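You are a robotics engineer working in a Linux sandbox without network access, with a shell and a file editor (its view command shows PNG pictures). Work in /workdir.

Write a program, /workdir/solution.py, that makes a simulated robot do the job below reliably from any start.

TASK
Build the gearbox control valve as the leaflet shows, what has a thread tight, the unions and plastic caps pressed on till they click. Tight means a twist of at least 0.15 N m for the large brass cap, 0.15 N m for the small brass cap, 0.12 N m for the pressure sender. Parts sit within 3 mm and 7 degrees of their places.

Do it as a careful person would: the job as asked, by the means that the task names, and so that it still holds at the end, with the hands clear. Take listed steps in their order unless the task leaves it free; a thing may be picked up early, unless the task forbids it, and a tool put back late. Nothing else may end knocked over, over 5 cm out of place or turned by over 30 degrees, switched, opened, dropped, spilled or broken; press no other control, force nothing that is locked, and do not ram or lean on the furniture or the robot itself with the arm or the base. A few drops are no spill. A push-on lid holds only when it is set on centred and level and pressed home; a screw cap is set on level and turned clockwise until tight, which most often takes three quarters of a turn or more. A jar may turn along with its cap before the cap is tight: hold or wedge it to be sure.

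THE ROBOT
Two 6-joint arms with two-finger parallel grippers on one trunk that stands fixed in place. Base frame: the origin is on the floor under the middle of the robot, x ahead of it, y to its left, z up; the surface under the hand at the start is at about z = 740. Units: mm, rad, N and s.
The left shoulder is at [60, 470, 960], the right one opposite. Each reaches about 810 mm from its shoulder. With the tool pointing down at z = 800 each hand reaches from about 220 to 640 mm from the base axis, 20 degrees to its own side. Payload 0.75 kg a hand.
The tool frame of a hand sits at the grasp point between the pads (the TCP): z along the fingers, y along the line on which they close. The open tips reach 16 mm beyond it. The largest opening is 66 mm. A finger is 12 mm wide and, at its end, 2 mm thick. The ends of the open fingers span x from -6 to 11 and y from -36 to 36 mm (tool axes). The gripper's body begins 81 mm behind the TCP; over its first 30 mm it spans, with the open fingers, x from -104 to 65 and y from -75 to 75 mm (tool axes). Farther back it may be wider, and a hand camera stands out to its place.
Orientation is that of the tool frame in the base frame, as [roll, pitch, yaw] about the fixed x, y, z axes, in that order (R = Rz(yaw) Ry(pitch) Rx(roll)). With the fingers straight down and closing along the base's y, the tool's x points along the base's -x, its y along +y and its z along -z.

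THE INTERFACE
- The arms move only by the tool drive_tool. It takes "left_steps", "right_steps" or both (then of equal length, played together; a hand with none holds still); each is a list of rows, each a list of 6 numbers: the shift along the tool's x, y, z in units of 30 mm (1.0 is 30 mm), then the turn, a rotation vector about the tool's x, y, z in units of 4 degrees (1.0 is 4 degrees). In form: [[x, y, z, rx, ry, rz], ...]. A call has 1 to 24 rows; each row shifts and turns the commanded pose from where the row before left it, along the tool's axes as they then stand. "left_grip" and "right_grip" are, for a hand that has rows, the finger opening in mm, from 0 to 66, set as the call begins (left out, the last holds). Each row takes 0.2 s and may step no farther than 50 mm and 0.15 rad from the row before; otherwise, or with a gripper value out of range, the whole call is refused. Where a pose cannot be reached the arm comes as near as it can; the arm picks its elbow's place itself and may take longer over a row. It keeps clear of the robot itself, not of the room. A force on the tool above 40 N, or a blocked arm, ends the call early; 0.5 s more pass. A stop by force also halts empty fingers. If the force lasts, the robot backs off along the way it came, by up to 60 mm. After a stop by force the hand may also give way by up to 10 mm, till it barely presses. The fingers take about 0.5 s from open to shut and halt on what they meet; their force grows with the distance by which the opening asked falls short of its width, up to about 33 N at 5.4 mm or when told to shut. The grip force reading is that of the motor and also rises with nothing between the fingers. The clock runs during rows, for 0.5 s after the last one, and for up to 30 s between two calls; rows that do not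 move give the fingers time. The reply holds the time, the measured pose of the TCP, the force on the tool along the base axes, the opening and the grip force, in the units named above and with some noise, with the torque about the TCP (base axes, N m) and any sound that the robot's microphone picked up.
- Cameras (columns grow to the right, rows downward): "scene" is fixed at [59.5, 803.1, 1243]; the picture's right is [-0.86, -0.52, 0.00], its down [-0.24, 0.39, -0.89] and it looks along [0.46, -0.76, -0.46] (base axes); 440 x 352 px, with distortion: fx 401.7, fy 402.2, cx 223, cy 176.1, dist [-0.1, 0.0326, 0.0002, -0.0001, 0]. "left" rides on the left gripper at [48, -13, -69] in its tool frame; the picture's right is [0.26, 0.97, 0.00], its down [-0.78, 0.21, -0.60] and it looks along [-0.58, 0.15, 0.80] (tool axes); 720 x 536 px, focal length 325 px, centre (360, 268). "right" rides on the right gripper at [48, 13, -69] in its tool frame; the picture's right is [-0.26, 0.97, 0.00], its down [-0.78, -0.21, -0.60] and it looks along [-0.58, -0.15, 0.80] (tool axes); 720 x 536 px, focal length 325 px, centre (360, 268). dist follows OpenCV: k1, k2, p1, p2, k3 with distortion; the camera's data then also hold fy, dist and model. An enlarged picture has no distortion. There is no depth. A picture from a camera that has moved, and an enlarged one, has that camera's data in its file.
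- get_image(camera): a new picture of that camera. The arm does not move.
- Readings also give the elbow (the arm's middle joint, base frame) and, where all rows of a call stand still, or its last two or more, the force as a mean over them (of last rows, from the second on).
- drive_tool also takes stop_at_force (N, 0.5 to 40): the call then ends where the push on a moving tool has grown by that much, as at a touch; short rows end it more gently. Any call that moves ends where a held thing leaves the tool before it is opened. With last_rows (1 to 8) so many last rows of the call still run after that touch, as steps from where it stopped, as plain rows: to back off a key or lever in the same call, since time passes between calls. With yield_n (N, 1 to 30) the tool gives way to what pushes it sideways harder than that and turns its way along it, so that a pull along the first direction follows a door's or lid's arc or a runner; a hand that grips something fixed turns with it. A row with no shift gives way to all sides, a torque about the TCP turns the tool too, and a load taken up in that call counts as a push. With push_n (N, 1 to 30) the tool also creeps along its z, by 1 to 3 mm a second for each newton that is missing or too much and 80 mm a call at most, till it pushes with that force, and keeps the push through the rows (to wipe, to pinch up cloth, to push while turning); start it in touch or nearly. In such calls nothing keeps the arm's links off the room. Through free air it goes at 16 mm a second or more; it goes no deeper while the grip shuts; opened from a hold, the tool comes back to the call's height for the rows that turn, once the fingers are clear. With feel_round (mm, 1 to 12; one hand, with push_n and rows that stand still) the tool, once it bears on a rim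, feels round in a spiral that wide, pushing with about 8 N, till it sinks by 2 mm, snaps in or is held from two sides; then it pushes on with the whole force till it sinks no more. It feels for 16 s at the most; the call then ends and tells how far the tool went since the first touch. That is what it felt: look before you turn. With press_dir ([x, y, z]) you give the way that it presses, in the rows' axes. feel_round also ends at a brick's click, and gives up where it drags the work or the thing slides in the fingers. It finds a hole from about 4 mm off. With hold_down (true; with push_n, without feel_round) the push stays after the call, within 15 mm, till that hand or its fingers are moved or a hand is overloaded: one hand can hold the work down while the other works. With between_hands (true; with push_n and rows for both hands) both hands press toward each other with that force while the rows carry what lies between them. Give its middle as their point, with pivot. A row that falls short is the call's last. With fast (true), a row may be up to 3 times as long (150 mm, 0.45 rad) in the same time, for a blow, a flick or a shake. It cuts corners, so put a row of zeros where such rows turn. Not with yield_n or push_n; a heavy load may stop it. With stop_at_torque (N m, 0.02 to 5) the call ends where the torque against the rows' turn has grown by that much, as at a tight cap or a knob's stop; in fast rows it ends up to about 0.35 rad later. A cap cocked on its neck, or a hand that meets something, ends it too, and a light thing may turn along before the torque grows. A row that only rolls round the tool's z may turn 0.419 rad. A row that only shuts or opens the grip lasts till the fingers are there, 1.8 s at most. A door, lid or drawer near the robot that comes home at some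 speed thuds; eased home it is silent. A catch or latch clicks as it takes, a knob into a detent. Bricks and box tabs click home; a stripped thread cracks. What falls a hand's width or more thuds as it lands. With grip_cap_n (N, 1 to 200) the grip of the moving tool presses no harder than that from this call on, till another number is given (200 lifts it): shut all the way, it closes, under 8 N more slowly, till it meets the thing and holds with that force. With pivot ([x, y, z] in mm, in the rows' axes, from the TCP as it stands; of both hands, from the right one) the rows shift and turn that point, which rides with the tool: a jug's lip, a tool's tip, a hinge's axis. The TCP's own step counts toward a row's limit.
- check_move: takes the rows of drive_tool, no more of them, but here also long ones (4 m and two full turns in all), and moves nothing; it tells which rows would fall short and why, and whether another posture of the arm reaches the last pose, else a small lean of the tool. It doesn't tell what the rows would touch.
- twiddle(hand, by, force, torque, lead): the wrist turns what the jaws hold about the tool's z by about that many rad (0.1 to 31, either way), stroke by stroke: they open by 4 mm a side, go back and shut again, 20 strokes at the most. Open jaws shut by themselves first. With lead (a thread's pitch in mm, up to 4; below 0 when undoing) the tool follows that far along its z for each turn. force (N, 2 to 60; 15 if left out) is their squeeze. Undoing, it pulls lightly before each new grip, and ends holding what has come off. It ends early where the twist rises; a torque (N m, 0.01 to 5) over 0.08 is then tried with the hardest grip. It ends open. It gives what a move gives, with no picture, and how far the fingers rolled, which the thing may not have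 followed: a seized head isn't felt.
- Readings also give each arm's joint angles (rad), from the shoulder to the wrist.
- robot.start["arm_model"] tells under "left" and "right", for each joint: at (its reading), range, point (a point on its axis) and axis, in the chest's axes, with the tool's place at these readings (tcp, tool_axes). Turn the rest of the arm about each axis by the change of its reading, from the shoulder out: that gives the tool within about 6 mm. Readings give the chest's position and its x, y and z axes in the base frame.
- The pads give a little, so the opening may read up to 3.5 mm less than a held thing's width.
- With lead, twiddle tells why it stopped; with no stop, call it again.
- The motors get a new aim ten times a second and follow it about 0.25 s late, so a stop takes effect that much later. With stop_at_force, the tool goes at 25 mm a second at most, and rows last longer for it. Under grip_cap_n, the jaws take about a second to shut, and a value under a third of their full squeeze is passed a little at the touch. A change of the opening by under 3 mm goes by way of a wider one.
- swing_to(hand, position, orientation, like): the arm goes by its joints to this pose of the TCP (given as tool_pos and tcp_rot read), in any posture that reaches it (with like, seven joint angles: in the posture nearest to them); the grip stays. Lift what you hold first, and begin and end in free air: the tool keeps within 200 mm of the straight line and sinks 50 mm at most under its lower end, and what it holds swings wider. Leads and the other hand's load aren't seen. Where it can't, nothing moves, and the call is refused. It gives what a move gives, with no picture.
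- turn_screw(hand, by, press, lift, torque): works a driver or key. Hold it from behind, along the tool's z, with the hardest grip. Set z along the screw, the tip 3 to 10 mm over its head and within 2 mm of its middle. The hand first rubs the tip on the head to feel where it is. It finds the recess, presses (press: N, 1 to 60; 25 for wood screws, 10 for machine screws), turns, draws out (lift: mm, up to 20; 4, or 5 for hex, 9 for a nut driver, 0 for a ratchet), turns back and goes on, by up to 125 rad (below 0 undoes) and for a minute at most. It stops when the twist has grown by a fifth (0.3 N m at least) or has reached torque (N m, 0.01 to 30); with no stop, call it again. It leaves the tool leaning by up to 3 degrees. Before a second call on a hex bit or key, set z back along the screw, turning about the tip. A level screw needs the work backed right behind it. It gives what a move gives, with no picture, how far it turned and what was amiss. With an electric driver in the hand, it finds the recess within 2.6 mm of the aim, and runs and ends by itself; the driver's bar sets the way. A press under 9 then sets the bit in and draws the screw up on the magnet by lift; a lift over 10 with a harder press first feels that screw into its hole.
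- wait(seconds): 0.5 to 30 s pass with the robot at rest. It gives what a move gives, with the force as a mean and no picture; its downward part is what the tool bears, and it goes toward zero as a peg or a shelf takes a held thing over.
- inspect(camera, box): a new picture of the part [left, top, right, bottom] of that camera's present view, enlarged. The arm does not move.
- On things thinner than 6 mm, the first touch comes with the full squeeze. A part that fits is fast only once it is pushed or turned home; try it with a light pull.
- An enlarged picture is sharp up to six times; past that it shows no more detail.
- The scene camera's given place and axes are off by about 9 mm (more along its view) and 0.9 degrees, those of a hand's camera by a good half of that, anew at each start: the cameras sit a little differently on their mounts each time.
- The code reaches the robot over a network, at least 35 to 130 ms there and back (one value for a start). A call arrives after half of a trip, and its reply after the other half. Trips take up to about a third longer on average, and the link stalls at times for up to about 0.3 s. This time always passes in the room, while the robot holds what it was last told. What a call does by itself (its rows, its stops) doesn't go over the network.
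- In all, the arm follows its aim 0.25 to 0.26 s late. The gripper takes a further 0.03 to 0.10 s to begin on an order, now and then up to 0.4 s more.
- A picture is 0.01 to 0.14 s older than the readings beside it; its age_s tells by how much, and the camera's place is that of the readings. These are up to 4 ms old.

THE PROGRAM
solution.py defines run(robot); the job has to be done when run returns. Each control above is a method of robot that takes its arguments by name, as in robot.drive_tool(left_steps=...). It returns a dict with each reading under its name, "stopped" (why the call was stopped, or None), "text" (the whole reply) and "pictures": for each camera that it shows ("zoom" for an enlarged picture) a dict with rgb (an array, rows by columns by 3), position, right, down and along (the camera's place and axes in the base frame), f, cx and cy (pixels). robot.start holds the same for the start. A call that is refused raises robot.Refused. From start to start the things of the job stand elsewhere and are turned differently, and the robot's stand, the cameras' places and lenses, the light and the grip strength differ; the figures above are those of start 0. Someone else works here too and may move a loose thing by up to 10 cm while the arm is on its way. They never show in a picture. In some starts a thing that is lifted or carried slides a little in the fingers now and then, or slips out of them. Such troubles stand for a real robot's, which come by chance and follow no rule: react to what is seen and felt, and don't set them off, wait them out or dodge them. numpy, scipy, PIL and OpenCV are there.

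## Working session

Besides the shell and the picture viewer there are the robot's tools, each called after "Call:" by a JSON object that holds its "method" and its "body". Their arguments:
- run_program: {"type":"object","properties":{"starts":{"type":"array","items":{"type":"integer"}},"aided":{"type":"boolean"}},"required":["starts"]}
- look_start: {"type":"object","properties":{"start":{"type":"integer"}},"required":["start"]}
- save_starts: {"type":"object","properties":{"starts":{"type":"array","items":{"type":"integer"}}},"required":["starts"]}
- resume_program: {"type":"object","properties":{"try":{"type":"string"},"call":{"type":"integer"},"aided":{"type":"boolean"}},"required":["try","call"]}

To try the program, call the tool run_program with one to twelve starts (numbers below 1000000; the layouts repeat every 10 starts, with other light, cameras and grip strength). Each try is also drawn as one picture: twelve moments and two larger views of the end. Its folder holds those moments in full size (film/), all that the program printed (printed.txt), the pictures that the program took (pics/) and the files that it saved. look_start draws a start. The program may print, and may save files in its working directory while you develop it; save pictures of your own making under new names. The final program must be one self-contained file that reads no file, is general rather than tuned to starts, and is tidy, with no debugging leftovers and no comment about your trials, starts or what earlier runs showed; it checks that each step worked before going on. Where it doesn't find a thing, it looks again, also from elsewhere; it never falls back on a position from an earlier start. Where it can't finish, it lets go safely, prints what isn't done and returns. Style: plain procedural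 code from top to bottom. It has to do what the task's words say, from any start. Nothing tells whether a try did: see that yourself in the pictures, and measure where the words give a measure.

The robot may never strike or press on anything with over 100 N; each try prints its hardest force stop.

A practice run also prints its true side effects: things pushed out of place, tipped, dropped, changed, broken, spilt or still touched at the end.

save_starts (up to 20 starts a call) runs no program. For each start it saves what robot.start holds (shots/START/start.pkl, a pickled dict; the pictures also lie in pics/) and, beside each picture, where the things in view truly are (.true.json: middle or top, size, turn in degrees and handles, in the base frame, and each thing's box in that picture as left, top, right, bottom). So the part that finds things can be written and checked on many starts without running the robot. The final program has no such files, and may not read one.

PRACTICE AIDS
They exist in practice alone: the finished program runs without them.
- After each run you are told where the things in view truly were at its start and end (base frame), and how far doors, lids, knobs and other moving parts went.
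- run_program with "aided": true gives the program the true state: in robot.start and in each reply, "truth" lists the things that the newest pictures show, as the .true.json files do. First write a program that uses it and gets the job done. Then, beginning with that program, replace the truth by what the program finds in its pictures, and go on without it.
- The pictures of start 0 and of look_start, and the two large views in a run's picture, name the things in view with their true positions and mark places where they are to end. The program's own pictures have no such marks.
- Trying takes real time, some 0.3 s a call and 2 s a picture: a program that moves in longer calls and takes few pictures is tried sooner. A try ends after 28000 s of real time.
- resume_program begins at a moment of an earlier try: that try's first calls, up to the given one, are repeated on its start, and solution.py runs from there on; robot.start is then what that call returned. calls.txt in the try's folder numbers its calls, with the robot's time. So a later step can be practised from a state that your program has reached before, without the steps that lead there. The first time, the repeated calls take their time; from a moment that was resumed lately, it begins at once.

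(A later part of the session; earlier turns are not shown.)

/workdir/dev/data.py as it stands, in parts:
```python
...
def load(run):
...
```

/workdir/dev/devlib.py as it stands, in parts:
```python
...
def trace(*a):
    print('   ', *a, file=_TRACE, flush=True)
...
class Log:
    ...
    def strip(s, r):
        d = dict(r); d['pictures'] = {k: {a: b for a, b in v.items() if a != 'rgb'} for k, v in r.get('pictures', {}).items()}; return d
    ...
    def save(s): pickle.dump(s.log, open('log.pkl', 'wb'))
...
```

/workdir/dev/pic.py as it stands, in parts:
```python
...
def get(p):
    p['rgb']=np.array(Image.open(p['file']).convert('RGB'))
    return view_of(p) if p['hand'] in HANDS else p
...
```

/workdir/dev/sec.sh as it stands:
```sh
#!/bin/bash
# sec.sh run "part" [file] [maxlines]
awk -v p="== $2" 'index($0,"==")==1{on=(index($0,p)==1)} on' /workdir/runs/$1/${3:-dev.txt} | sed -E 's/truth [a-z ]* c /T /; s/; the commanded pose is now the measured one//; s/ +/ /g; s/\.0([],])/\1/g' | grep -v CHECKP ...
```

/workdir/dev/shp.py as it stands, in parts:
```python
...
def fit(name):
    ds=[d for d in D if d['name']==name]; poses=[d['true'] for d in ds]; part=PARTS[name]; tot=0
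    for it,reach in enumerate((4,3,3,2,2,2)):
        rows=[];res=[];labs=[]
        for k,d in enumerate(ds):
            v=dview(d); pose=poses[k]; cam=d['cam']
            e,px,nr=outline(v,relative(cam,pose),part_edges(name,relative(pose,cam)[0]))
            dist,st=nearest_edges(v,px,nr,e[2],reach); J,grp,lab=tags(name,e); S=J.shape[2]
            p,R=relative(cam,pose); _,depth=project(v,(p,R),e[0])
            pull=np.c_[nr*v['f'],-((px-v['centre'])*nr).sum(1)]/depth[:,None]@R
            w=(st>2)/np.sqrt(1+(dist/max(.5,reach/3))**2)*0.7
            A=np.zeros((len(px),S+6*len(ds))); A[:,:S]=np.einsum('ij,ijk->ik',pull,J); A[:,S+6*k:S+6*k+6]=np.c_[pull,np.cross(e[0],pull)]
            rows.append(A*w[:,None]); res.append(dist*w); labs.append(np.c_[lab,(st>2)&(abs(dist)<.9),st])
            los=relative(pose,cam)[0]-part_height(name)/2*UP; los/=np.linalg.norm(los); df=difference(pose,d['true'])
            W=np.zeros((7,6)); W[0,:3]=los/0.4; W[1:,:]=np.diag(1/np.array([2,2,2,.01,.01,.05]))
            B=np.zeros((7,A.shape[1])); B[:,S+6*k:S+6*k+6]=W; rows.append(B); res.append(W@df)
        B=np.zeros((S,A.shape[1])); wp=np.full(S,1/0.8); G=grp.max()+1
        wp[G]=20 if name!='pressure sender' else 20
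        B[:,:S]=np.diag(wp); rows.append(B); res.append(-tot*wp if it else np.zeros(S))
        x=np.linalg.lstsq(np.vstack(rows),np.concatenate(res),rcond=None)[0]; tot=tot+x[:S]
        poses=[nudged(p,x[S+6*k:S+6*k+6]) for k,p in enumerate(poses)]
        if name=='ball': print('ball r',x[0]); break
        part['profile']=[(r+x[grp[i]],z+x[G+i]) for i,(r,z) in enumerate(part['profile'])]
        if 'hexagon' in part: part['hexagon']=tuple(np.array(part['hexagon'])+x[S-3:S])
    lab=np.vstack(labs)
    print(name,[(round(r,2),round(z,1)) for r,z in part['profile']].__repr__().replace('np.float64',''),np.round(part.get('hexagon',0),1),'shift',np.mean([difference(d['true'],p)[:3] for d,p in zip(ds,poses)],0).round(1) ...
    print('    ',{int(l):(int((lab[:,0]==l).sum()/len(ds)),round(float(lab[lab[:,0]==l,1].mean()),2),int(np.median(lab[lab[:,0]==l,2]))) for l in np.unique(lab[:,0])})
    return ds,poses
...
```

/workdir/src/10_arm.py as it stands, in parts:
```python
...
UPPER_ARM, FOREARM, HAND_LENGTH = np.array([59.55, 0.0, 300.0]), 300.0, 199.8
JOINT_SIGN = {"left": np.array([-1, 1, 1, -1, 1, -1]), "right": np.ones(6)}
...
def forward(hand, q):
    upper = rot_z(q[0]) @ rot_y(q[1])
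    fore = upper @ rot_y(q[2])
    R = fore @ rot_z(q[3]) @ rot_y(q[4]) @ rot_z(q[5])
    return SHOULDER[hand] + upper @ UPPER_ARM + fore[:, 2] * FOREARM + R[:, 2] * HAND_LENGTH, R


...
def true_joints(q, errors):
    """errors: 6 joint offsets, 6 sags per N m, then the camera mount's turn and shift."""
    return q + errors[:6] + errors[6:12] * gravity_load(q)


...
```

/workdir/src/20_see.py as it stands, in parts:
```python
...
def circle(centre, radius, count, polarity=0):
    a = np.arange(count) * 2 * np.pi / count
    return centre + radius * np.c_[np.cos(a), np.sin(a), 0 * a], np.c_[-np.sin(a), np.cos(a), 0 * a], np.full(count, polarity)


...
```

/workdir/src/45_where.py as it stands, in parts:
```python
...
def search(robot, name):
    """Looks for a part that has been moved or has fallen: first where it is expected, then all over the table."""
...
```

```bash
cd /workdir; python3 - <<'EOF'
import re
for s in (47,48,49,58):
    L=open(f'runs/024_start{s}/trace.txt').read().split('\n'); n=0
    for i,l in enumerate(L):
        if 'collar width' in l:
            j=next(k for k in range(i,len(L)) if 'RESULT' in L[k])
            if 'down' not in L[j]: continue
            n+=1
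            if n>6: break
            low=[x for x in L[i-4:i] if 'lower' in x][-1]
            P=[x for x in L[i:j] if 'push' in x]
            f=lambda x: re.sub(r'\s+',' ',x).replace('. ',' ').replace('[ ','[').strip()
            g=lambda x: re.sub(r'\[[^\]]*\]$','',f(x))[5:]
            print(s,l.split()[-1],g(low)[1:],'|',' | '.join(g(P[k]) for k in sorted({0,min(3,len(P)-1),len(P)-1})),'SNAP' if 'snap' in L[j] else '',L[j].split('->')[1][:10])
EOF
```

```text
47 18.7 [0.38 0.12 1.19] 1.6 0.4  | 1 [0.25 0.38 -0.7 ] 2.4  | 4 [-0.19 0.46 -0.74] 7.9  | 11 [-0.47 0.37 -0.52] 12.8    (802.0, 8
47 18.1 [-0.02 -0.03 0.03] 1.9 -0.4  | 1 [0.03 0.06 0.04] 3.8  | 2 [-0.22 0.04 -0.83] 1.9  SNAP  (802.0, 8
47 18.5 [-0.51 -0.57 0.54] 2.3 -0.8  | 1 [0.35 0.08 -0.06] 5.3  | 3 [-0.2 0.27 -0.84] 11.4  SNAP  (802.0, 8
47 18.3 [-0.54 -1.15 1.27] 1.6 -1.8  | 1 [-0.09 0.04 0.15] 1.9  SNAP  (802.0, 8
47 18.4 [0.16 -0.46 0.56] 2.4 0.4  | 1 [-0.29 0.42 -0.65] 7.1  SNAP  (802.0, 8
47 18.6 [-0.26 -0.04 -0.87] 2.0 -1.6  | 1 [-0.03 0.07 -0.11] 3.8  | 4 [-0.53 0.39 -0.98] 10.2  | 11 [-1.59 0.61 -0.88] 10.9    (803.0, 8
48 18.3 [0.58 0.15 0.53] 2.5 0.2  | 1 [0 0 0.] 5.6  | 4 [-0.32 -0.16 0 ] 7.0  | 11 [-0.69 -0.3 -0.03] 15.0    (803.0, 8
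48 18.1 [1.37 0.12 1.28] 1.7 0.5  | 1 [0.27 -0.16 -1.19] 5.1  SNAP  (802.0, 8
48 18.6 [0.45 0.08 0.97] 2.5 -0.8  | 1 [0.04 0.07 -0.09] 4.9  | 2 [0.22 0.1 -0.69] 5.0  SNAP  (802.0, 8
48 18.4 [1.21 -0.4 0.33] 2.5 0.7  | 1 [0.04 -0.15 -0.91] 7.8  SNAP  (802.0, 8
48 18.4 [0.55 0.14 -1.02] 1.9 -1.1  | 1 [0.4 0.17 -0.43] 7.1  | 4 [-0.08 0.09 -0.5 ] 8.9  | 11 [-0.1 0.15 -0.38] 10.9    (802.0, 8
48 18.3 [0.7 -0.14 -0.58] 1.9 0.2  | 1 [0.19 -0.13 -0.47] 2.7  | 4 [-0.14 -0.13 -0.57] 10.5  | 11 [-0.46 -0.16 -0.39] 12.3    (803.0, 8
49 23.8 [-1.35 -0.46 0.09] 1.6 -0.2  | 1 [0.1 -0.09 -1.17] 5.8  SNAP  (802.0, 8
49 23.4 [0.71 0.29 0.86] 2.0 1.6  | 1 [0.07 -0.14 -0.71] 2.4  SNAP  (802.0, 8
49 23.3 [-0.07 -0.43 -1.07] 2.5 -1.2  | 1 [0.14 -0.02 -0.07] 5.1  | 4 [0.34 0.39 -0.62] 5.1  | 11 [-0.06 0.42 -0.72] 14.3    (802.0, 8
49 23.5 [0.55 -0.11 -0.13] 1.9 -0.3  | 1 [0.26 -0.14 -0.77] 4.2  SNAP  (802.0, 8
49 23.6 [0.16 -0.47 -0.07] 1.6 0.3  | 1 [0.06 0.06 0.01] 11.2  SNAP  (802.0, 8
49 23.8 [0.47 -0.01 0.86] 2.7 0.1  | 1 [0.08 0 0 ] 4.9  | 3 [0.38 -0.39 -0.8 ] 9.4  SNAP  (802.0, 8
58 18.8 [0.05 -0.6 -0.95] 1.9 -0.7  | 1 [0 -0.05 -0.06] 2.5  | 4 [0.06 -0.37 -1.36] 11.9  | 11 [-0.98 -0.29 -0.93] 10.1    (803.0, 8
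58 18.6 [0.6 0.22 -1.36] 1.7 -0.5  | 1 [-0.01 0 -0.09] 5.0  | 4 [0.15 0.09 -0.1 ] 6.9  | 11 [-0.2 0.06 -0.06] 15.1    (803.0, 8
58 18.6 [0 -0.02 -0.63] 2.8 -0.2  | 1 [0.11 -0.19 -0.18] 4.2  | 4 [-0.22 -0.05 -0.8 ] 7.7  | 11 [-0.66 -0.11 -0.64] 10.3    (803.0, 8
58 18.8 [-1.08 0.34 -1.62] 1.3 -2.2  | 1 [0.42 -0.14 -0.14] 3.6  | 4 [0.45 -0.14 -0.3 ] 9.7  | 11 [-0.41 -0.03 -0.14] 12.0    (803.0, 8
```

```bash
cd /workdir; python3 - <<'EOF'
import re
f=lambda x: re.sub(r'\s+',' ',x).replace('. ',' ').replace('[ ','[').strip()
for s in (47,48,49,58,57):
    L=open(f'runs/024_start{s}/trace.txt').read().split('\n'); last=0
    for i,l in enumerate(L):
        if 'RESULT' in l:
            if 'press V0' in l and ("'pop'" in l or 'snap' in l or l.endswith(' 2')):
                print(s,f(l)[13:100])
                seg=[x for x in L[last:i] if 'sink' in x or 'heard' in x]
                k=next((k for k,x in enumerate(seg) if 'heard' in x),len(seg)-2)
                for x in [seg[0]]+seg[max(k-2,1):k+2]:
                    if 'heard' not in x: print('     ',f(x)[5:])
            last=i
EOF
```

```text
47 V0 (802.0, 805.0, 0, 0) ['pop'] -> (803.0, 807.0, 0, 0) 1
      [0.14 -0.09 10.14] push 0.1 0.3 [-1 -5 -2 1 2 -0.] [0.17 0.07 -0.03]
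      [0.84 0.8 9.24] push 2.4 10.7 [1 -16 1 -0 -11 -0.] [-0.33 -0.32 0.09]
      [0.76 0.83 9.29] push 4.0 11.1 [1 -22 2 -0 -17 -0.] [-0.42 -0.41 0.08]
      [-0.42 0.83 9.66] push 5.6 7.1 [1 -22 -12 -0 -4 -0.] [-0.18 -0.17 0.09]
47 V0 (802.0, 805.0, 0, 0) ['pop'] -> (803.0, 807.0, 0, 0) 1
      [1.66 -0.11 9.74] push 0.1 1.6 [-0 -3 -11 -0 2 2.] [-0.06 -0.09 -0.1 ]
      [1.56 0.07 9.57] push 5.6 7.4 [0 -14 -25 -1 -3 2.] [0.26 0.22 -0.09]
      [1.36 0.04 9.59] push 7.2 9.3 [0 -22 -19 -1 -12 2.] [0.36 0.32 -0.09]
      [0.9 0 9.55] push 8.8 10.0 [0 -16 -45 -1 5 2.] [0.72 0.67 -0.12]
48 V0 (802.0, 805.0, 0, 0) ['snap', 'pop'] -> (803.0, 805.0, 0, 0) 1
      [-0.46 0.07 9.4 ] push 0.1 4.2 [-0 -6 -3 1 6 -2.] [0.16 0.19 0.09]
      [-0.07 0.19 8.81] push 4.0 7.5 [-0 -19 -7 3 -5 -4.] [0.38 0.36 0.17]
      [-0.5 0.38 8.37] push 5.6 8.4 [-1 -19 -17 7 2 -4.] [0.76 0.49 0.09]
      [-0.41 0.11 7.85] push 7.2 12.7 [-0 -26 -12 4 -10 -4.] [0.59 0.62 0.18]
48 V0 (802.0, 804.0, 0, 0) ['pop'] -> (803.0, 805.0, 0, 0) 1
      [0.5 0.07 8.07] push 0.1 5.0 [-0 -9 1 2 -1 -4.] [-0.08 -0.12 0.18]
      [0.25 0.19 7.66] push 7.2 15.0 [-0 -30 -4 2 -19 -4.] [-0.25 -0.33 0.18]
      [0.18 0.12 7.69] push 8.8 15.6 [-0 -31 -14 2 -15 -4.] [-0.25 -0.32 0.18]
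      [-0.05 0.2 7.37] push 10.4 15.8 [-0 -35 -14 2 -19 -4.] [-0.23 -0.31 0.18]
49 V0 (802.0, 805.0, 0, 0) ['snap'] -> (802.0, 804.0, 0, 0) 2
      [0.23 -0.09 10.45] push 0.1 1.6 [-0 -8 -1 -0 1 -0.] [0.2 0.28 0.01]
      [0.71 -0.23 8.79] push 4.0 7.5 [-0 -18 -6 -0 -4 -1.] [0.32 0.45 0.02]
      [0.69 -0.09 8.73] push 5.6 8.7 [-1 -21 -9 1 -4 -1.] [0.42 0.42 -0.01]
      [-0.13 0.15 7.64] push 7.2 8.6 [-0 -21 -17 2 3 -1.] [0.69 0.75 -0.01]
49 V0 (802.0, 804.0, 0, 0) [] -> (802.0, 804.0, 0, 0) 2
      [0.11 -0.28 7.98] push 0.1 1.5 [-1 -3 -4 0 3 -3.] [0.09 0.12 0.16]
      [1.94 0.06 7.6 ] push 12.0 18.2 [0 -35 -20 -0 -7 -3.] [0.53 0.72 0.18]
      [1.87 0.03 7.66] push 13.6 15.1 [0 -32 -35 -0 2 -4.] [0.68 0.93 0.2 ]
      [1.87 0.03 7.66] push 14.0 15.9 [0 -41 -19 -0 -9 -3.] [0.68 0.93 0.2 ]
      [1.87 0.09 7.65] push 14.0 16.3 [0 -41 -19 -1 -9 -3.] [0.66 0.94 0.21]
49 V0 (802.0, 804.0, 0, 0) [] -> (802.0, 804.0, 0, 0) 2
      [1.01 -0.19 8.1 ] push 0.1 2.8 [-0 -0 -12 -0 6 1.] [0.04 0.05 -0.09]
      [1.78 0.18 7.6 ] push 12.0 16.1 [-0 -36 -18 1 -9 1.] [0.42 0.35 -0.12]
      [1.66 0.12 7.63] push 13.6 14.6 [-1 -33 -34 1 1 1.] [0.59 0.58 -0.12]
      [1.74 0.17 7.58] push 14.0 19.2 [-0 -42 -17 1 -13 1.] [0.55 0.53 -0.12]
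      [1.74 0.17 7.58] push 14.0 20.1 [-0 -41 -20 1 -11 1.] [0.55 0.53 -0.12]
49 V0 (802.0, 804.0, 0, 0) ['pop'] -> (802.0, 804.0, 0, 0) 1
      [0.42 0.29 10.04] push 0.1 2.6 [0 -9 0 1 0 -0.] [0.12 0.1 0.03]
      [0.44 0.31 7.55] push 10.4 16.5 [1 -33 -14 -2 -6 -1.] [-0.07 0.06 0.1 ]
      [0.35 0.29 7.64] push 12.0 13.5 [1 -39 -13 -1 -9 -1.] [-0.05 -0.03 0.07]
      [0.4 0.35 7.34] push 13.6 21.1 [1 -38 -22 -1 -6 -1.] [-0.02 0 0.08]
58 V0 (802.0, 805.0, 0, 0) ['snap, pop'] -> (803.0, 805.0, 0, 0) 1
      [0.69 0.31 5.93] push 0.1 2.0 [1 -9 1 -3 -1 -2.] [-0.1 0.19 0.24]
      [0.37 0.14 0.22] push 1.1 1.6 [0 -8 -2 1 -4 -3.] [0.16 0.22 0.15]
      [0.5 0.3 8.96] push 0.1 2.1 [0 -5 -0 1 -2 1.] [-0 -0.11 -0.07]
      [2.73 0.36 8.19] push 0.1 7.6 [0 -9 -9 1 -4 1.] [-0.45 -0.65 -0.07]
57 V0 (802.0, 805.0, 0, 0) ['snap'] -> (802.0, 804.0, 0, 0) 2
      [0.47 -0.12 3.91] push 0.1 1.3 [0 -6 2 -1 -4 -1.] [0.21 0.34 0.09]
      [0.5 -0.07 10.21] push 1.1 3.0 [-0 -12 1 0 -6 -1.] [0.14 0.13 0.02]
      [-0.23 -0.09 8.19] push 2.4 4.5 [-1 -15 2 1 -11 -1.] [0.24 0.13 -0 ]
      [0.52 -0.03 7.13] push 2.4 13.0 [-3 -17 -10 2 -1 -1.] [-0.1 -0.22 -0.01]
```

```bash
cd /workdir; for s in 40 41 42 43 44 45 46; do echo "-- $s"; grep -E "RESULT|TROUBLE|Error" runs/024_start$s/dev.txt | grep -v "TROUBLE dropped" | sed -E 's/RESULT //; s/truth [a-z ]* c /T /; s/inblock \[[^]]*\] //; s/ z \[[^]]*\]//; s/\.0\b//g; s/ +/ /g; s/TROUBLE the/  !/' | cut -c1-120; done
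```

```text
-- 40
dropped piston 104 T [547, 288, 769] yaw -100 tilt 0
recovered piston attempts 1 time 88 T [317, -75, 751] yaw -144 tilt 0
dropped large brass cap 104 T [543, -117, 770] yaw -105 tilt 0
  ! large brass cap is not where it was T [281, 44, 752] yaw -68 tilt 0 [50.2, 43.7]
recovered large brass cap attempts 2 time 241 T [318, -23, 752] yaw -63 tilt 0
dropped yellow dust cap 84 T [443, -83, 767] yaw -101 tilt 0
  ! yellow dust cap is not where it was T [353, -58, 749] yaw -169 tilt 180 [39.7, 34.2]
  ! yellow dust cap is not where it was T [320, -77, 771] yaw -51 tilt 0 [36.3, 66]
  ! yellow dust cap is not where it was T [320, -77, 771] yaw -51 tilt 0 [36.1, 66]
  ! yellow dust cap is not where it was T [320, -77, 771] yaw -51 tilt 0 [35.6, 66]
-- 41
dropped ball 23 T [450, 300, 772] yaw -92 tilt 7
recovered ball attempts 1 time 62 T [322, -65, 747] yaw -132 tilt 8
dropped small brass cap 36 T [573, -160, 770] yaw -102 tilt 0
recovered small brass cap attempts 1 time 130 T [323, -17, 752] yaw -62 tilt 0
dropped inlet union 24 T [522, -79, 770] yaw -96 tilt 27
  ! inlet union is not where it was T [354, -69, 752] yaw 143 tilt 111 [31.7, 26.5]
recovered inlet union attempts 2 time 517 T [323, 34, 757] yaw -40 tilt 0
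dropped spool 44 T [609, 426, 772] yaw -105 tilt 76
recovered spool attempts 1 time 228 T [323, 83, 770] yaw -172 tilt 0
-- 42
dropped yellow spring 76 T [543, 371, 761] yaw -86 tilt 0
recovered yellow spring attempts 1 time 87 T [325, -67, 757] yaw -139 tilt 0
dropped pressure sender 116 T [527, -203, 776] yaw -90 tilt 0
recovered pressure sender attempts 1 time 130 T [324, -17, 758] yaw -63 tilt 0
dropped outlet union 48 T [497, -156, 765] yaw -98 tilt 0
  ! outlet union is not where it was T [398, 2, 750] yaw -56 tilt 94 [28.7, 22.7]
  ! outlet union is not where it was T [328, 87, 750] yaw -148 tilt 90 [66, 23.7]
  ! outlet union is not where it was T [328, 87, 750] yaw -148 tilt 90 [66, 23.8]
-- 43
dropped lever 46 T [523, 450, 764] yaw -110 tilt 0
recovered lever attempts 1 time 85 T [312, -43, 746] yaw -153 tilt 0
dropped blue dust cap 42 T [437, -160, 767] yaw -89 tilt 0
recovered blue dust cap attempts 1 time 112 T [325, -18, 749] yaw -71 tilt 0
dropped spool 37 T [614, 418, 774] yaw -103 tilt 0
recovered spool attempts 1 time 102 T [324, 32, 770] yaw -160 tilt 0
dropped large brass cap 108 T [585, -94, 770] yaw -91 tilt 180
  ! fingers did not close well on the large brass cap T [332, -126, 756] yaw -65 tilt 90 [37.7, 0]
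  ! fingers did not close well on the large brass cap T [332, -126, 756] yaw -65 tilt 90 [50.2, 0.1]
  ! fingers did not close well on the large brass cap T [332, -126, 756] yaw -65 tilt 90 [62.2, 0.1]
  ! fingers did not close well on the large brass cap T [332, -126, 756] yaw -65 tilt 90 [65.8, 0.1]
lost large brass cap
dropped ball 102 T [453, 308, 765] yaw -110 tilt 0
recovered ball attempts 1 time 66 T [324, 81, 747] yaw -144 tilt 8
dropped strainer 67 T [467, 399, 772] yaw -111 tilt 0
recovered strainer attempts 1 time 78 T [325, 129, 754] yaw -153 tilt 0
-- 44
dropped green spring 44 T [505, 315, 765] yaw -136 tilt 89
recovered green spring attempts 1 time 183 T [318, -74, 757] yaw 103 tilt 180
dropped black cap 75 T [571, 378, 766] yaw -99 tilt 0
recovered black cap attempts 1 time 78 T [317, -22, 748] yaw -151 tilt 0
dropped inlet union 128 T [510, -103, 771] yaw -98 tilt 90
  ! inlet union is not where it was T [317, -71, 757] yaw -135 tilt 0 [66, 27.7]
  ! inlet union is not where it was T [317, -71, 757] yaw -135 tilt 0 [27.6, 65.6]
-- 45
dropped strainer 95 T [434, 371, 772] yaw -94 tilt 0
recovered strainer attempts 1 time 77 T [326, -70, 754] yaw -142 tilt 0
dropped spool 65 T [591, 431, 772] yaw -101 tilt 75
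recovered spool attempts 1 time 236 T [325, -21, 770] yaw 158 tilt 0
dropped pressure sender 87 T [570, -209, 776] yaw -91 tilt 0
  ! fingers did not close well on the pressure sender T [350, -83, 751] yaw 46 tilt 95 [4, 32.6]
  ! fingers did not close well on the pressure sender T [284, -80, 751] yaw 114 tilt 90 [16.1, 0.1]
  ! fingers did not close well on the pressure sender T [284, -80, 751] yaw 114 tilt 90 [27.8, 0]
  ! fingers did not close well on the pressure sender T [284, -80, 751] yaw 114 tilt 90 [40, 0.1]
lost pressure sender
dropped yellow dust cap 105 T [396, -77, 750] yaw -92 tilt 84
recovered yellow dust cap attempts 1 time 137 T [326, 28, 749] yaw -5 tilt 0
-- 46
dropped black cap 107 T [560, 374, 766] yaw -88 tilt 0
recovered black cap attempts 1 time 77 T [320, -67, 748] yaw -130 tilt 0
dropped outlet union 28 T [494, -161, 768] yaw -50 tilt 90
  ! outlet union is not where it was T [320, -71, 774] yaw -35 tilt 0 [65.6, 24]
  ! outlet union is not where it was T [320, -71, 774] yaw -35 tilt 0 [65.6, 24]
```

```bash
cd /workdir; S() { W=175 dev/sec.sh "$@" | grep -v "^ call" | sed -E 's/inblock \[[^]]*\] //; s/np.float64//g'; }; S 024_start43 "large brass cap" dev.txt 26; echo; S 024_start45 "pressure sender" dev.txt 24
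```

```text
== large brass cap 230 417.5 cpu 124 wall 769
 first plan right [330. -40. 740.] 16 28 58
 seen [-1.56 0.43 1.39 0.01 0.26 -0.06] 0.76 T [572, -93, 770] z [758, 783] yaw -91.0 tilt 0
 seen twice [0.07 0.01 0.04 0.12 0.13 1.03] 0.71
 shut t 431.7 p [-0.25 -0.3 -1.66] [ 0.1 0.14 -0.09] F [1.23, 1.26, 5.5] T [-0.15, 0.34, 0.01] w 31.7 31.2 
RESULT dropped large brass cap 108 T [585, -94, 770] z [758, 783] yaw -91.0 tilt 180
TROUBLE dropped T [585, -94, 770] z [758, 783] yaw -91.0 tilt 180 [25.9, 0]
 search [([578, -99, 771], 178, (0.86)), ([578, -99, 771], 178, (0.86)), ([579, -98, 771], 0, (0.57)), ([579, -98, 771], 0, (0.57))]
 tumbling (inf, None) ((0.04430381756442024), 'right')
 seen [ 2.86 0.27 -0.71 -1.29 0.89 1.11] 0.57 T [585, -94, 770] z [758, 783] yaw -91.0 tilt 180
 seen twice [-1.63 0.18 -0.92 -0.5 -0.78 1.53] 0.42
 shut t 493.9 p [ 0.65 -0.17 0.95] [-0.02 0.24 -0.21] F [-5.38, -2.18, 2.22] T [0.09, 0.07, 0.16] w 32.0 30.3 
 to spot 0.07 [ 320. -120. 740.] -30 lean -34
 carried T [330, -118, 778] z [759, 797] yaw -152.0 tilt 92
 stood [0.43 0.75 3.19] [ 1.3 -1.1 9.5]
 search [([326, -128, 755], 90, (0.77)), ([327, -128, 755], 91, (0.51)), ([327, -128, 755], 91, (0.51)), ([323, -132, 756], 91, (0.41))
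 tumbling ((0.044823929042612426), 'right') ((0.00017607095738757293), 'right')
 seen [-0.58 0.6 0.55 -2.98 0.53 -1.38] 0.66 T [332, -126, 756] z [732, 780] yaw -65.0 tilt 90
 seen twice [ 0.11 1.25 -0.11 0.59 0.12 -0.17] 0.66
 shut t 585.7 p [-1.11 -1.08 51.24] [-0.3 0.42 -0.55] F [-0.86, -1.96, 1.23] T [0, 0.01, 0.02] w 0.0 23.6 
TROUBLE the fingers did not close well on the large brass cap T [332, -126, 756] z [732, 780] yaw -65.0 tilt 90 [37.7, 0]
 search [([325, -127, 755], 90, (0.76)), ([325, -127, 755], 90, (0.76)), ([326, -127, 754], 97, (0.61)), ([326, -127, 754], 97, (0.61))

== pressure sender 208 430.2 cpu 160 wall 847
 first plan right [330. -40. 740.] 8 26 58
 seen [-2.53 0.38 0.8 0.02 -0.21 -1.09] 0.73 T [576, -214, 768] z [750, 787] yaw -91.0 tilt 0
 seen twice [ 0.24 -0.28 1.21 0.16 0. -0.26] 0.67
 shut t 444.2 p [0.55 0.04 0.9 ] [-0.15 0.21 0.01] F [-2.1, -1.08, 3.65] T [-0.21, 0.21, 0.01] w 18.4 33.3 
RESULT dropped pressure sender 87 T [570, -209, 776] z [758, 795] yaw -91.0 tilt 0
TROUBLE dropped T [570, -209, 776] z [758, 795] yaw -91.0 tilt 0 [25.8, 0.1]
 search [([567, -207, 776], 0, (0.81)), ([572, -207, 770], 95, (0.44)), ([571, -206, 771], 91, (0.36)), ([564, -212, 768], 89, (0.36))]
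 first plan right [330. -40. 740.] 8 27 58
 seen [ 0.09 -0.38 -0.34 0.13 0.22 -1.2 ] 0.71 T [570, -209, 776] z [758, 795] yaw -91.0 tilt 0
 seen twice [-0.24 0.03 0.41 0.01 0.17 0.34] 0.67
 shut t 498.1 p [0.85 1.05 0.13] [ 0.04 -0.07 0.17] F [2.16, 0.51, 6.22] T [-0.12, 0.24, 0.06] w 18.9 32.9 
MOVED call 244 selector spool [325, -21, 770] 158.0 0 -> [326, -17, 771] 159.0 2
 in hand [ 0.7 0.17 1.14 0.34 -1.02 0.16] 0.66 109 slid [ 0.86 0.4 0.75 1.46 -1.97 0.95] 0.69 114
 carried T [339, -36, 787] z [769, 806] yaw -61.0 tilt 1
MOVED call 246 selector spool [326, -17, 771] 159.0 2 -> [329, -14, 771] 159.0 9
 stood [11.59 9.87 29.56] [ 5.2 -0.7 32.9]
MOVED call 250 selector spool [329, -14, 771] 159.0 9 -> [323, -16, 771] 161.0 4
MOVED call 250 oil strainer [326, -70, 754] -142.0 0 -> [296, -81, 754] 178.0 0
MOVED call 251 selector spool [323, -16, 771] 161.0 4 -> [325, -16, 771] 161.0 0
 left plan 1.19 20 -31 -42 30
 seen [-0.13 -8.63 -0.27 0.07 0.03 -0.03] 0.42 T [350, -83, 751] z [738, 763] yaw 46.0 tilt 95
 seen twice [-0.91 -0.02 -1.34 -0.03 0.01 -2.41] 0.31
```

```bash
cd /workdir; W=200 dev/sec.sh 024_start43 "large brass cap" trace.txt 400 | awk '/tumbling/{n++} n==2' | head -16 | cut -c1-260; W=200 dev/sec.sh 024_start45 "pressure sender" dev.txt 400 | awk '/tumbling/{n++} n==1' | head -8; python3 - <<'EOF'
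import pickle,numpy as np
L=pickle.load(open('/workdir/runs/024_start43/log.pkl','rb'))
for i,(n,k,r) in enumerate(L):
    if 575<r.get('time',0)<586 and 'right_tool_pos' in r: print(i,r['time'],r['right_tool_pos'],r['right_joint angles'],np.round(r['_arm']['right']['command'][0]))
print(L[0][2]['arm_model']['right']['range'], L[0][2]['arm_model']['left']['range'])
EOF
```

```text
 tumbling (np.float64(0.044823929042612426), 'right') (np.float64(0.00017607095738757293), 'right')
 call 281 drive_tool ["right hand out of reach, approached as far as the arm can: row 7 (row 7: the arm would meet the robot's body; short by 20.0 mm and 0.017 rad)"]
 seen [-0.58 0.6 0.55 -2.98 0.53 -1.38] 0.66 T [332, -126, 756] inblock [ 201.5 -191.9] z [732, 780] yaw -65.0 tilt 90
 call 283 drive_tool ["right hand out of reach, approached as far as the arm can: row 2 (row 2: the arm would meet the robot's body; short by 8.0 mm and 0.0 rad)"]
 call 284 drive_tool ["right hand out of reach, approached as far as the arm can: row 3 (row 3: the arm would meet the robot's body; short by 5.0 mm and 0.0 rad)"]
 seen twice [ 0.11 1.25 -0.11 0.59 0.12 -0.17] 0.66
 lower [-0.24 -0.78 53.84] 2.2 2.1 [ -3. -58. 3. 113. 17. -121.]
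 lower [-0.29 -0.71 53.75] 2.1 3.6 [ -4. -64. 4. 132. 17. -142.]
 lower [-0.37 -0.67 53.58] 1.8 4.6 [ -5. -71. 4. 151. 17. -162.]
 lower [-0.43 -0.6 53.49] 2.7 5.3 [ -6. -78. 5. 169. 18. -183.]
 lower [-0.4 -0.67 53.42] 1.8 5.8 [ -8. -84. 5. 188. 18. -204.]
 lower [-0.4 -0.6 53.23] 1.7 6.1 [ -9. -91. 6. 206. 18. -224.]
 lower [-0.41 -0.6 53.15] 1.2 6.4 [ -10. -98. 7. 225. 18. -244.]
 lower [-0.47 -0.51 53.03] 1.2 6.6 [ -10. -104. 8. 243. 17. -264.]
 lower [-0.6 -0.39 53.02] 0.5 6.8 [ -11. -112. 9. 261. 18. -284.]
 lower [-0.72 -0.4 52.96] 1.3 6.9 [ -11. -119. 10. 279. 17. -304.]
 tumbling (np.float64(0.10751326448946613), 'right') (np.float64(0.003125663224473307), 'right')
 seen [ 1.08 0.09 -0.2 0.36 -1.38 1.01] 0.6 T [350, -83, 751] inblock [ 168.1 -180.9] z [738, 763] yaw 46.0 tilt 95
 seen twice [-0.14 -0.45 0. -0.82 -0.01 -0.35] 0.59
 shut t 571.0 p [-1.44 -0.36 -0.98] [-0.07 0.25 0.28] F [-3.87, -2.61, 2.29] T [0.08, -0.12, -0.12] w 18.4 33.1 
 to spot 0.02 [320. -70. 740.] -45 lean 55
 carried T [324, -70, 778] inblock [ 150.8 -204.3] z [759, 798] yaw 101.0 tilt 5
 stood [0.14 1.71 3.09] [-0.1 -3.1 1.7]
 call 299 drive_tool ['the right wrist leant on something, up to 5 N']
308 575.5 [300.9, -115.6, 814.1] [1.119, 0.337, 0.0, 2.187, -1.283, 0.328, -1.374] [ 297. -110.  747.]
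309 576.2 [300.9, -115.7, 814.1] [1.119, 0.337, 0.0, 2.187, -1.283, 0.328, -1.374] [ 297. -110.  745.]
310 577.0 [300.9, -115.7, 814.0] [1.119, 0.337, 0.0, 2.187, -1.283, 0.328, -1.374] [ 297. -110.  743.]
311 577.8 [300.8, -115.7, 814.0] [1.119, 0.337, 0.0, 2.187, -1.283, 0.328, -1.374] [ 297. -110.  741.]
312 578.5 [300.8, -115.7, 813.9] [1.119, 0.337, 0.0, 2.187, -1.283, 0.328, -1.374] [ 297. -110.  738.]
313 579.3 [300.8, -115.7, 813.9] [1.119, 0.337, 0.0, 2.187, -1.283, 0.328, -1.374] [ 297. -110.  736.]
314 580.1 [300.8, -115.7, 813.8] [1.119, 0.337, 0.0, 2.187, -1.283, 0.328, -1.374] [ 297. -110.  734.]
315 580.8 [300.8, -115.7, 813.8] [1.119, 0.339, 0.0, 2.187, -1.283, 0.328, -1.374] [ 297. -109.  732.]
316 581.6 [300.5, -116.0, 813.8] [1.119, 0.339, 0.0, 2.187, -1.283, 0.328, -1.374] [ 297. -109.  730.]
317 582.4 [300.5, -115.9, 813.8] [1.119, 0.339, 0.0, 2.187, -1.283, 0.328, -1.374] [ 298. -109.  727.]
318 583.1 [300.5, -115.9, 813.8] [1.119, 0.339, 0.0, 2.187, -1.283, 0.328, -1.374] [ 298. -109.  725.]
319 583.9 [300.5, -115.9, 813.7] [1.119, 0.339, 0.0, 2.187, -1.283, 0.328, -1.374] [ 298. -109.  723.]
320 585.7 [300.2, -116.1, 813.4] [1.119, 0.339, 0.0, 2.185, -1.274, 0.328, -1.381] [ 298. -109.  723.]
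[[-3.05433, 3.05433], [-1.81514, 1.22173], [0.0, 0.0], [0.03491, 3.10669], [-3.05433, 3.05433], [-1.8326, 2.19911], [-3.05433, 3.05433]] [[-3.05433, 3.05433], [-1.81514, 1.22173], [0.0, 0.0], [0.03491, 3.10669], [-3.05433, 3.05433], [-1.8326, 2.19911], [-3.05433, 3.05433]]
```

```bash
cd /workdir/dev; cat > an24.py <<'EOF'
from pic import *
import re
for run in sorted(glob.glob('/workdir/runs/02[234]_*')):
    L=pickle.load(open(run+'/log.pkl','rb')); last=-9
    for i,(n,k,r) in enumerate(L):
        m=re.search(r'(left|right)[^\n]*(out of reach[^\n]*|leant[^\n]*|struck[^\n]*|rammed[^\n]*)',r.get('text',''))
        if m and '_arm' in r:
            if i-last>12:
                h=m.group(1); q=np.array(r[h+'_joint angles'])[[0,1,3,4,5,6]]*JOINT_SIGN[h]; p,R=forward(h,true_joints(q,r['_arm'][h]['errors'])); p0,R0=forward(h,q); w=p0-R0[:,2]*HAND_LENGTH
                print(run[-11:],i,h[0],'p',p.round(),'wrist',w.round(),'r',round(np.hypot(*w[:2])),'z axis',R[:,2].round(2),'q',q.round(2),re.sub(r'.*\(row \d+: ','',m.group(2))[:40])
            last=i
EOF
python3 an24.py | sed -E 's/\. / /g; s/ +/ /g' | cut -c1-190
```

```text
024_start43 281 r p [ 318 -131 820.] wrist [ 205 -173 981.] r 268 z axis [ 0.53 0.23 -0.82] q [ 1.12 0.33 2.18 -1.29 0.33 -1.36] the arm would meet the robot's body; sho
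024_start43 330 r p [ 317 -131 821.] wrist [ 204 -176 982.] r 269 z axis [ 0.53 0.24 -0.81] q [ 1.12 0.33 2.19 -1.32 0.32 -1.36] the arm would meet the robot's body; sho
024_start43 380 r p [ 316 -131 819.] wrist [ 204 -176 980.] r 270 z axis [ 0.52 0.24 -0.82] q [ 1.12 0.33 2.19 -1.32 0.31 -1.36] the arm would meet the robot's body; sho
024_start43 429 r p [ 317 -130 821.] wrist [ 203 -172 981.] r 266 z axis [ 0.53 0.23 -0.81] q [ 1.12 0.33 2.18 -1.29 0.34 -1.36] the arm would meet the robot's body; sho
024_start45 299 r p [312 -68 797.] wrist [ 160 -105 914.] r 192 z axis [ 0.8 0.16 -0.58] q [ 1.3 0.62 1.98 -1.5 0.81 2.37] leant on something, up to 5 N
024_start45 359 r p [268 -88 819.] wrist [ 169 -143 981.] r 222 z axis [ 0.53 0.24 -0.81] q [ 1.25 0.36 2.12 -1.09 0.48 -1.36] the arm would meet the robot's body; sho
024_start45 385 r p [266 -90 815.] wrist [ 168 -144 979.] r 221 z axis [ 0.52 0.24 -0.82] q [ 1.25 0.37 2.13 -1.1 0.47 -1.35] the arm would meet the robot's body; sho
024_start45 412 r p [268 -88 818.] wrist [ 168 -140 980.] r 218 z axis [ 0.54 0.23 -0.81] q [ 1.25 0.37 2.11 -1.09 0.5 -1.35] the arm would meet the robot's body; sho
024_start46 221 r p [615 14 844.] wrist [518 -78 992.] r 524 z axis [ 0.48 0.47 -0.74] q [0.71 1.24 0.36 0.07 0.8 0.32] joint 2 at its end (1 is at the shoulder
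024_start46 278 r p [612 14 859.] wrist [ 523 -83 1008.] r 529 z axis [ 0.44 0.49 -0.75] q [0.7 1.24 0.31 0.13 0.87 0.22] joint 2 at its end (1 is at the shoulder
```

```bash
cd /workdir; grep -l check_move dev/*.py; grep -h -A3 check_move dev/e[0-9].py | head -20; grep -rh "check" runs/00[2-5]*/printed.txt | head -5 | cut -c1-300; python3 - <<'EOF'
import pickle,numpy as np
L=pickle.load(open('/workdir/runs/024_start43/log.pkl','rb'))
r=L[281][2]; print([k for k in r if not k.startswith(('left_','right_'))]); print(r['text'][-500:])
r=pickle.load(open('/workdir/runs/024_start45/log.pkl','rb'))
for i in range(293,301): print(i,r[i][0],r[i][2].get('right_tool_pos'),r[i][2].get('right_joint angles'),r[i][2].get('right_wrist_force'),r[i][2].get('right_width'))
EOF
```

```text
['stopped', 'text', 'time', 'right hand out of reach, approached as far as the arm can', "right joints allow a turn about the tool's z of", 'chest position', 'chest axes', 'truth', 'pictures', '_arm']
, 2.4]
right_wrist_torque: [-0.12, -0.06, -0.16]
right_width: 49.8
right_grasp_force: 0.1
right_joint angles: [1.117, 0.332, 0.0, 2.183, -1.29, 0.33, -1.365]
right_elbow: [128.6, -333.9, 1225.6]
right hand out of reach, approached as far as the arm can: row 7 (row 7: the arm would meet the robot's body; short by 20.0 mm and 0.017 rad)
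right joints allow a turn about the tool's z of: [4.363, -1.571]
chest position: [0.0, -0.1, 959.8]
chest axes: [[1.0, 0.0, 0.0], [0.0, 1.0, 0.0], [0.0, 0.0, 1.0]]
293 drive_tool [319.6, -85.4, 772.1] [1.292, 0.67, 0.0, 1.979, -1.578, 0.803, 2.461] [-0.6, -2.8, 2.3] 18.4
294 drive_tool [319.6, -85.3, 772.1] [1.292, 0.67, 0.0, 1.979, -1.578, 0.803, 2.461] [0.1, -2.5, 2.4] 18.4
295 drive_tool [319.6, -85.3, 772.1] [1.292, 0.67, 0.0, 1.979, -1.578, 0.805, 2.461] [-0.6, -1.8, 1.5] 18.4
296 drive_tool [319.7, -85.2, 772.1] [1.292, 0.67, 0.0, 1.977, -1.578, 0.805, 2.461] [-0.8, -2.4, 2.7] 18.4
297 drive_tool [319.7, -85.2, 772.1] [1.292, 0.67, 0.0, 1.977, -1.578, 0.805, 2.461] [-1.4, -2.2, 1.5] 18.4
298 drive_tool [319.7, -85.1, 772.0] [1.292, 0.67, 0.0, 1.977, -1.578, 0.805, 2.461] [-0.1, -3.1, 1.7] 18.4
299 drive_tool [316.7, -82.8, 791.3] [1.302, 0.618, 0.0, 1.977, -1.503, 0.81, 2.368] [0.3, 0.4, -5.2] 18.4
300 drive_tool [316.7, -83.0, 791.3] [1.302, 0.618, 0.0, 1.977, -1.501, 0.812, 2.368] [0.7, -0.8, 0.3] 32.6
```

View /workdir/runs/024_start45/film.png

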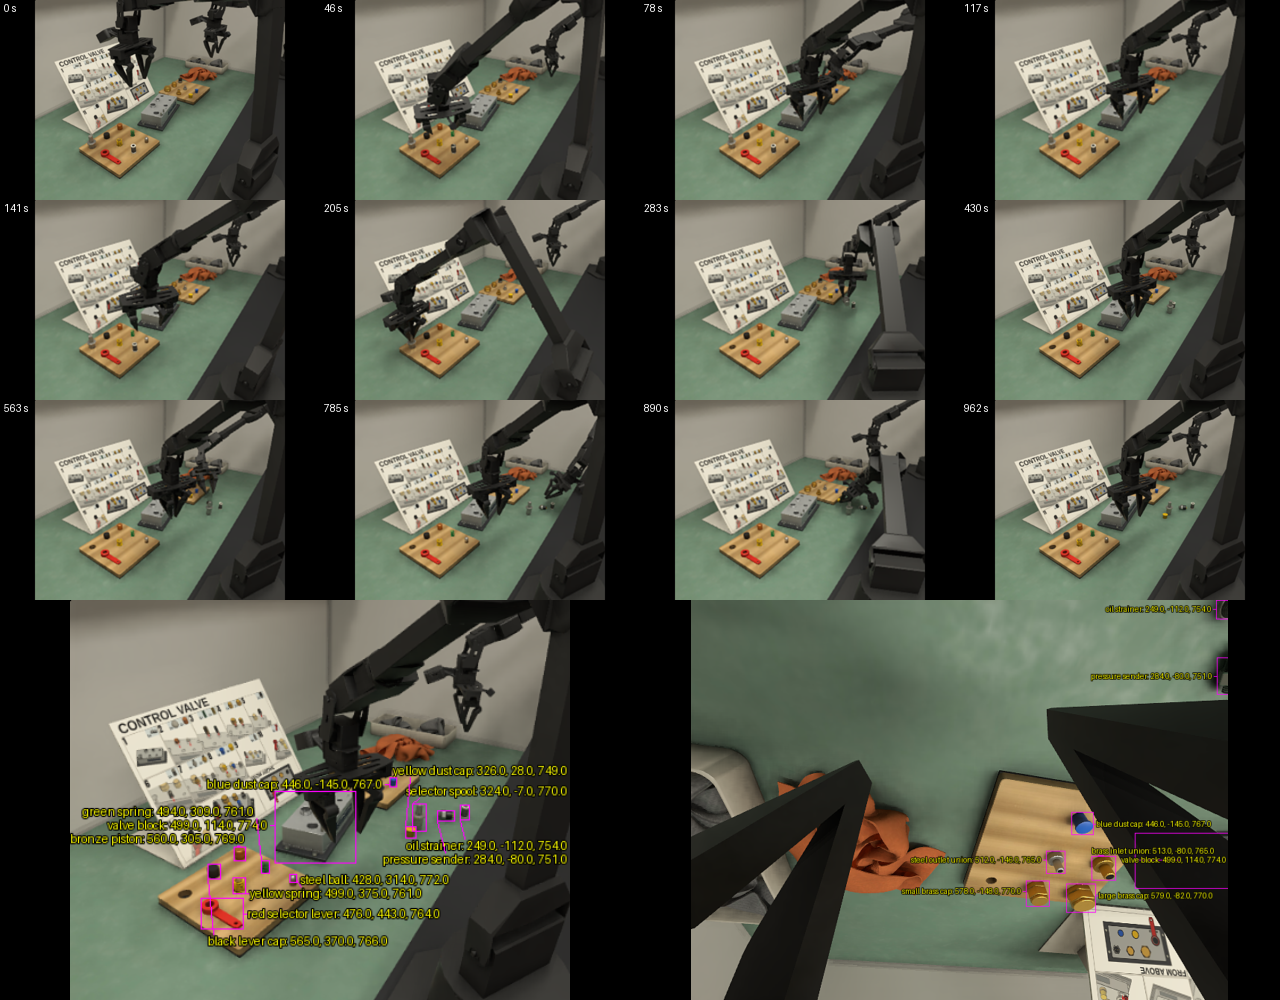

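```bash
cd /workdir; python3 - <<'EOF'
import json,numpy as np,cv2
from PIL import Image
c=json.load(open('start0/pics/000_scene.json')); print({k:c[k] for k in c if k not in ('rgb',)})
im=cv2.resize(np.array(Image.open('start0/pics/000_scene.png').convert('RGB')),None,fx=2.5,fy=2.5,interpolation=cv2.INTER_CUBIC)
im=(255*(im/255)**0.6).astype('u1')
R=np.array([c['right'],c['down'],c['along']]); K=np.array([[401.7,0,223],[0,402.2,176.1],[0,0,1]])
for z,x,col in ((740,200,(255,0,0)),(740,250,(255,0,0)),(800,150,(0,0,255)),(800,200,(0,0,255))):
    P=np.array([(x,y,z) for y in range(-600,600,25)],float)
    u=cv2.projectPoints((P-c['position'])@R.T,np.zeros(3),np.zeros(3),K,np.array([-0.1,0.0326,0.0002,-0.0001,0]))[0][:,0]*2.5
    for p in u:
        if abs(p).max()<3000: cv2.circle(im,tuple(p.astype(int).tolist()),2,col,-1)
Image.fromarray(im[:,450:]).save('m.png')
EOF
```

```text
{'position': [59.5, 803.1, 1243.0], 'right': [-0.8558, -0.5174, 0.0], 'down': [-0.2365, 0.3913, -0.8894], 'along': [0.4601, -0.7611, -0.4572], 'f': 401.7, 'cx': 223.0, 'cy': 176.1, 'fy': 402.2, 'dist': [-0.1, 0.0326, 0.0002, -0.0001, 0], 'model': 'radial', 'age_s': 0.043}
```

View /workdir/m.png

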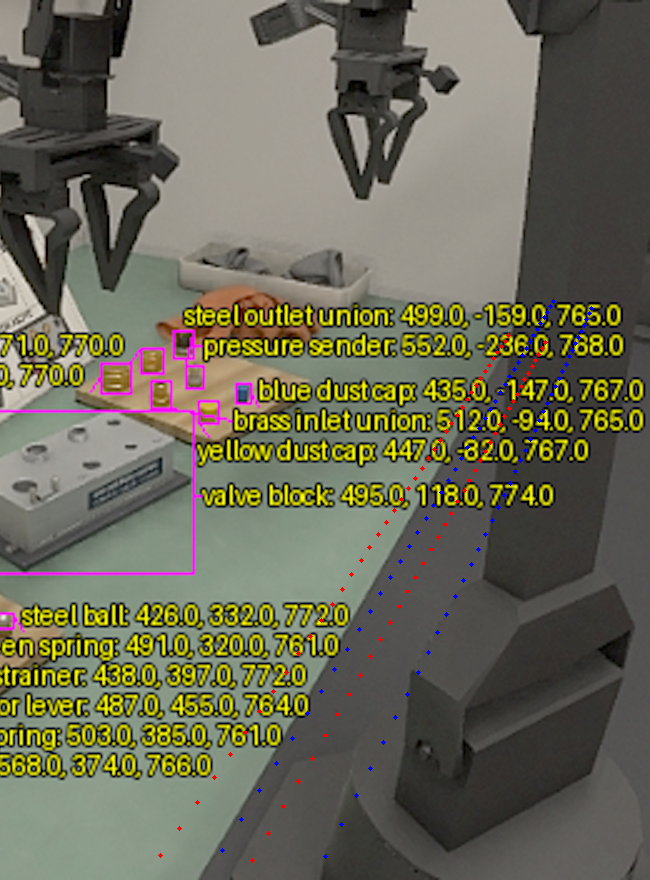

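```bash
cd /workdir; S() { W=200 dev/sec.sh "$@" | grep -v "^ call" | sed -E 's/inblock \[[^]]*\] //; s/np.float64//g; s/ z \[[^]]*\]//; s/([0-9]\.[0-9]{2})[0-9]+/\1/g' | grep -v -E "seen twice|in hand|MOVED"; }; S 024_start42 "outlet union" dev.txt 200 | awk '/TROUBLE/{n++} n>=2' | cut -c1-150 | head -42
```

```text
TROUBLE the outlet union is not where it was T [398, 2, 750] yaw -56.0 tilt 94 [28.7, 22.7]
 search [([394, -1, 751], 88, (0.81)), ([389, -4, 751], 90, (0.54)), ([383, -8, 751], 62, (0.52)), ([434, 45, 749], 116, (0.52))]
 tumbling ((1.84), 'left') ((0.00), 'left')
 seen [ 1.4 -0.25 -0.96 -0.42 -0.42 0.02] 0.58 T [398, 1, 750] yaw -57.0 tilt 90
 shut t 503.1 p [ 0.88 -2.84 -0.69] [-0.48 -0.07 0.09] F [0.27, -0.71, 2.35] T [0.09, 0.11, -0.02] w 8.5 32.8 
 to spot 0.06 [320. 80. 740.] 0 lean 8
 carried T [321, 86, 770] yaw -147.0 tilt 89
 stood [ 1.5 -1.7 -0.53] [-4.4 5.5 7.2]
 search [([418, 54, 750], 68, (0.39)), ([422, 48, 749], 88, (0.38)), ([439, 35, 753], 68, (0.37)), ([318, 96, 756], 0, (0.36))]
 search [([444, 97, 752], 107, (0.4)), ([472, 128, 750], 106, (0.4)), ([445, 94, 750], 74, (0.38)), ([444, 93, 750], 106, (0.38))]
 search [([441, 34, 751], 105, (0.53)), ([441, 30, 752], 68, (0.5)), ([440, 35, 751], 66, (0.5)), ([483, 2, 751], 71, (0.47))]
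 search [([497, 182, 749], 74, (0.46)), ([485, 151, 749], 110, (0.46)), ([482, 160, 749], 67, (0.44)), ([473, 149, 750], 113, (0.42))]
 search [([538, 116, 806], 67, (0.4)), ([526, 200, 750], 72, (0.37)), ([543, 111, 804], 110, (0.35)), ([490, 151, 749], 71, (0.34))]
 search [([472, 15, 749], 116, (0.29)), ([452, 29, 750], 111, (0.27)), ([486, 1, 752], 70, (0.25)), ([570, -109, 766], 107, (0.24))]
 search [([515, 196, 754], 64, (0.44)), ([521, 202, 752], 66, (0.42)), ([562, 204, 750], 69, (0.39)), ([522, 200, 751], 109, (0.38))]
 search [([475, -263, 749], 91, (0.35)), ([479, -145, 770], 71, (0.34)), ([477, -258, 767], 96, (0.33)), ([497, -261, 748], 91, (0.33))]
 search [([431, 433, 753], 72, (0.42)), ([431, 442, 753], 71, (0.41)), ([431, 441, 753], 69, (0.41)), ([435, 445, 748], 112, (0.4))]
 search [([564, -258, 772], 62, (0.32)), ([568, -334, 752], 103, (0.32)), ([530, -378, 751], 108, (0.32)), ([570, -261, 748], 116, (0.31))]
 search [([640, 465, 748], 111, (0.26)), ([635, 465, 750], 67, (0.24)), ([630, 460, 752], 88, (0.24)), ([638, 406, 751], 87, (0.2))]
 tumbling (inf, None) ((2.50), 'right')
 seen [ 3.82 -1.13 -3.7 0.51 0.76 -0. ] 0.25 T [328, 87, 750] yaw -148.0 tilt 90
TROUBLE the outlet union is not where it was T [328, 87, 750] yaw -148.0 tilt 90 [66, 23.7]
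 search [([511, -56, 752], 88, (0.48)), ([549, -56, 752], 85, (0.45)), ([450, 101, 752], 109, (0.43)), ([435, 73, 750], 63, (0.41))]
 search [([439, 83, 749], 72, (0.44)), ([448, 96, 749], 72, (0.44)), ([442, 89, 750], 70, (0.38)), ([464, 119, 750], 105, (0.38))]
 search [([551, 121, 803], 114, (0.37)), ([526, 201, 750], 72, (0.35)), ([552, 115, 803], 107, (0.35)), ([495, 158, 749], 73, (0.33))]
 search [([484, 3, 751], 70, (0.52)), ([461, 21, 751], 107, (0.49)), ([440, 31, 752], 64, (0.49)), ([488, 2, 748], 102, (0.49))]
 search [([472, 16, 748], 116, (0.25)), ([490, 2, 749], 92, (0.25)), ([489, 0, 749], 91, (0.24)), ([448, 32, 749], 111, (0.24))]
 search [([491, 164, 752], 69, (0.48)), ([491, 163, 751], 70, (0.47)), ([476, 153, 750], 72, (0.45)), ([476, 152, 750], 69, (0.44))]
 search [([521, 203, 753], 66, (0.44)), ([517, 197, 753], 67, (0.43)), ([509, 185, 752], 69, (0.4)), ([518, 197, 751], 87, (0.36))]
 search [([475, -259, 750], 87, (0.38)), ([471, -262, 752], 67, (0.36)), ([476, -262, 748], 90, (0.35)), ([468, -257, 752], 66, (0.32))]
 search [([530, -377, 751], 109, (0.35)), ([542, -373, 754], 63, (0.33)), ([534, -349, 752], 70, (0.33)), ([535, -259, 751], 89, (0.33))]
 search [([432, 437, 752], 73, (0.44)), ([432, 442, 752], 69, (0.42)), ([434, 425, 752], 68, (0.41)), ([432, 447, 751], 65, (0.41))]
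 search [([634, 466, 752], 111, (0.24)), ([631, 460, 752], 89, (0.23)), ([638, 405, 750], 87, (0.22)), ([641, 387, 750], 111, (0.22))]
 tumbling ((2.41), 'right') ((2.30), 'right')
 seen [-0. -0.51 1.31 0.72 3.19 0.02] 0.29 T [328, 87, 750] yaw -148.0 tilt 90
TROUBLE the outlet union is not where it was T [328, 87, 750] yaw -148.0 tilt 90 [66, 23.8]
END 0 1314.2 cpu 852 wall 2763
```

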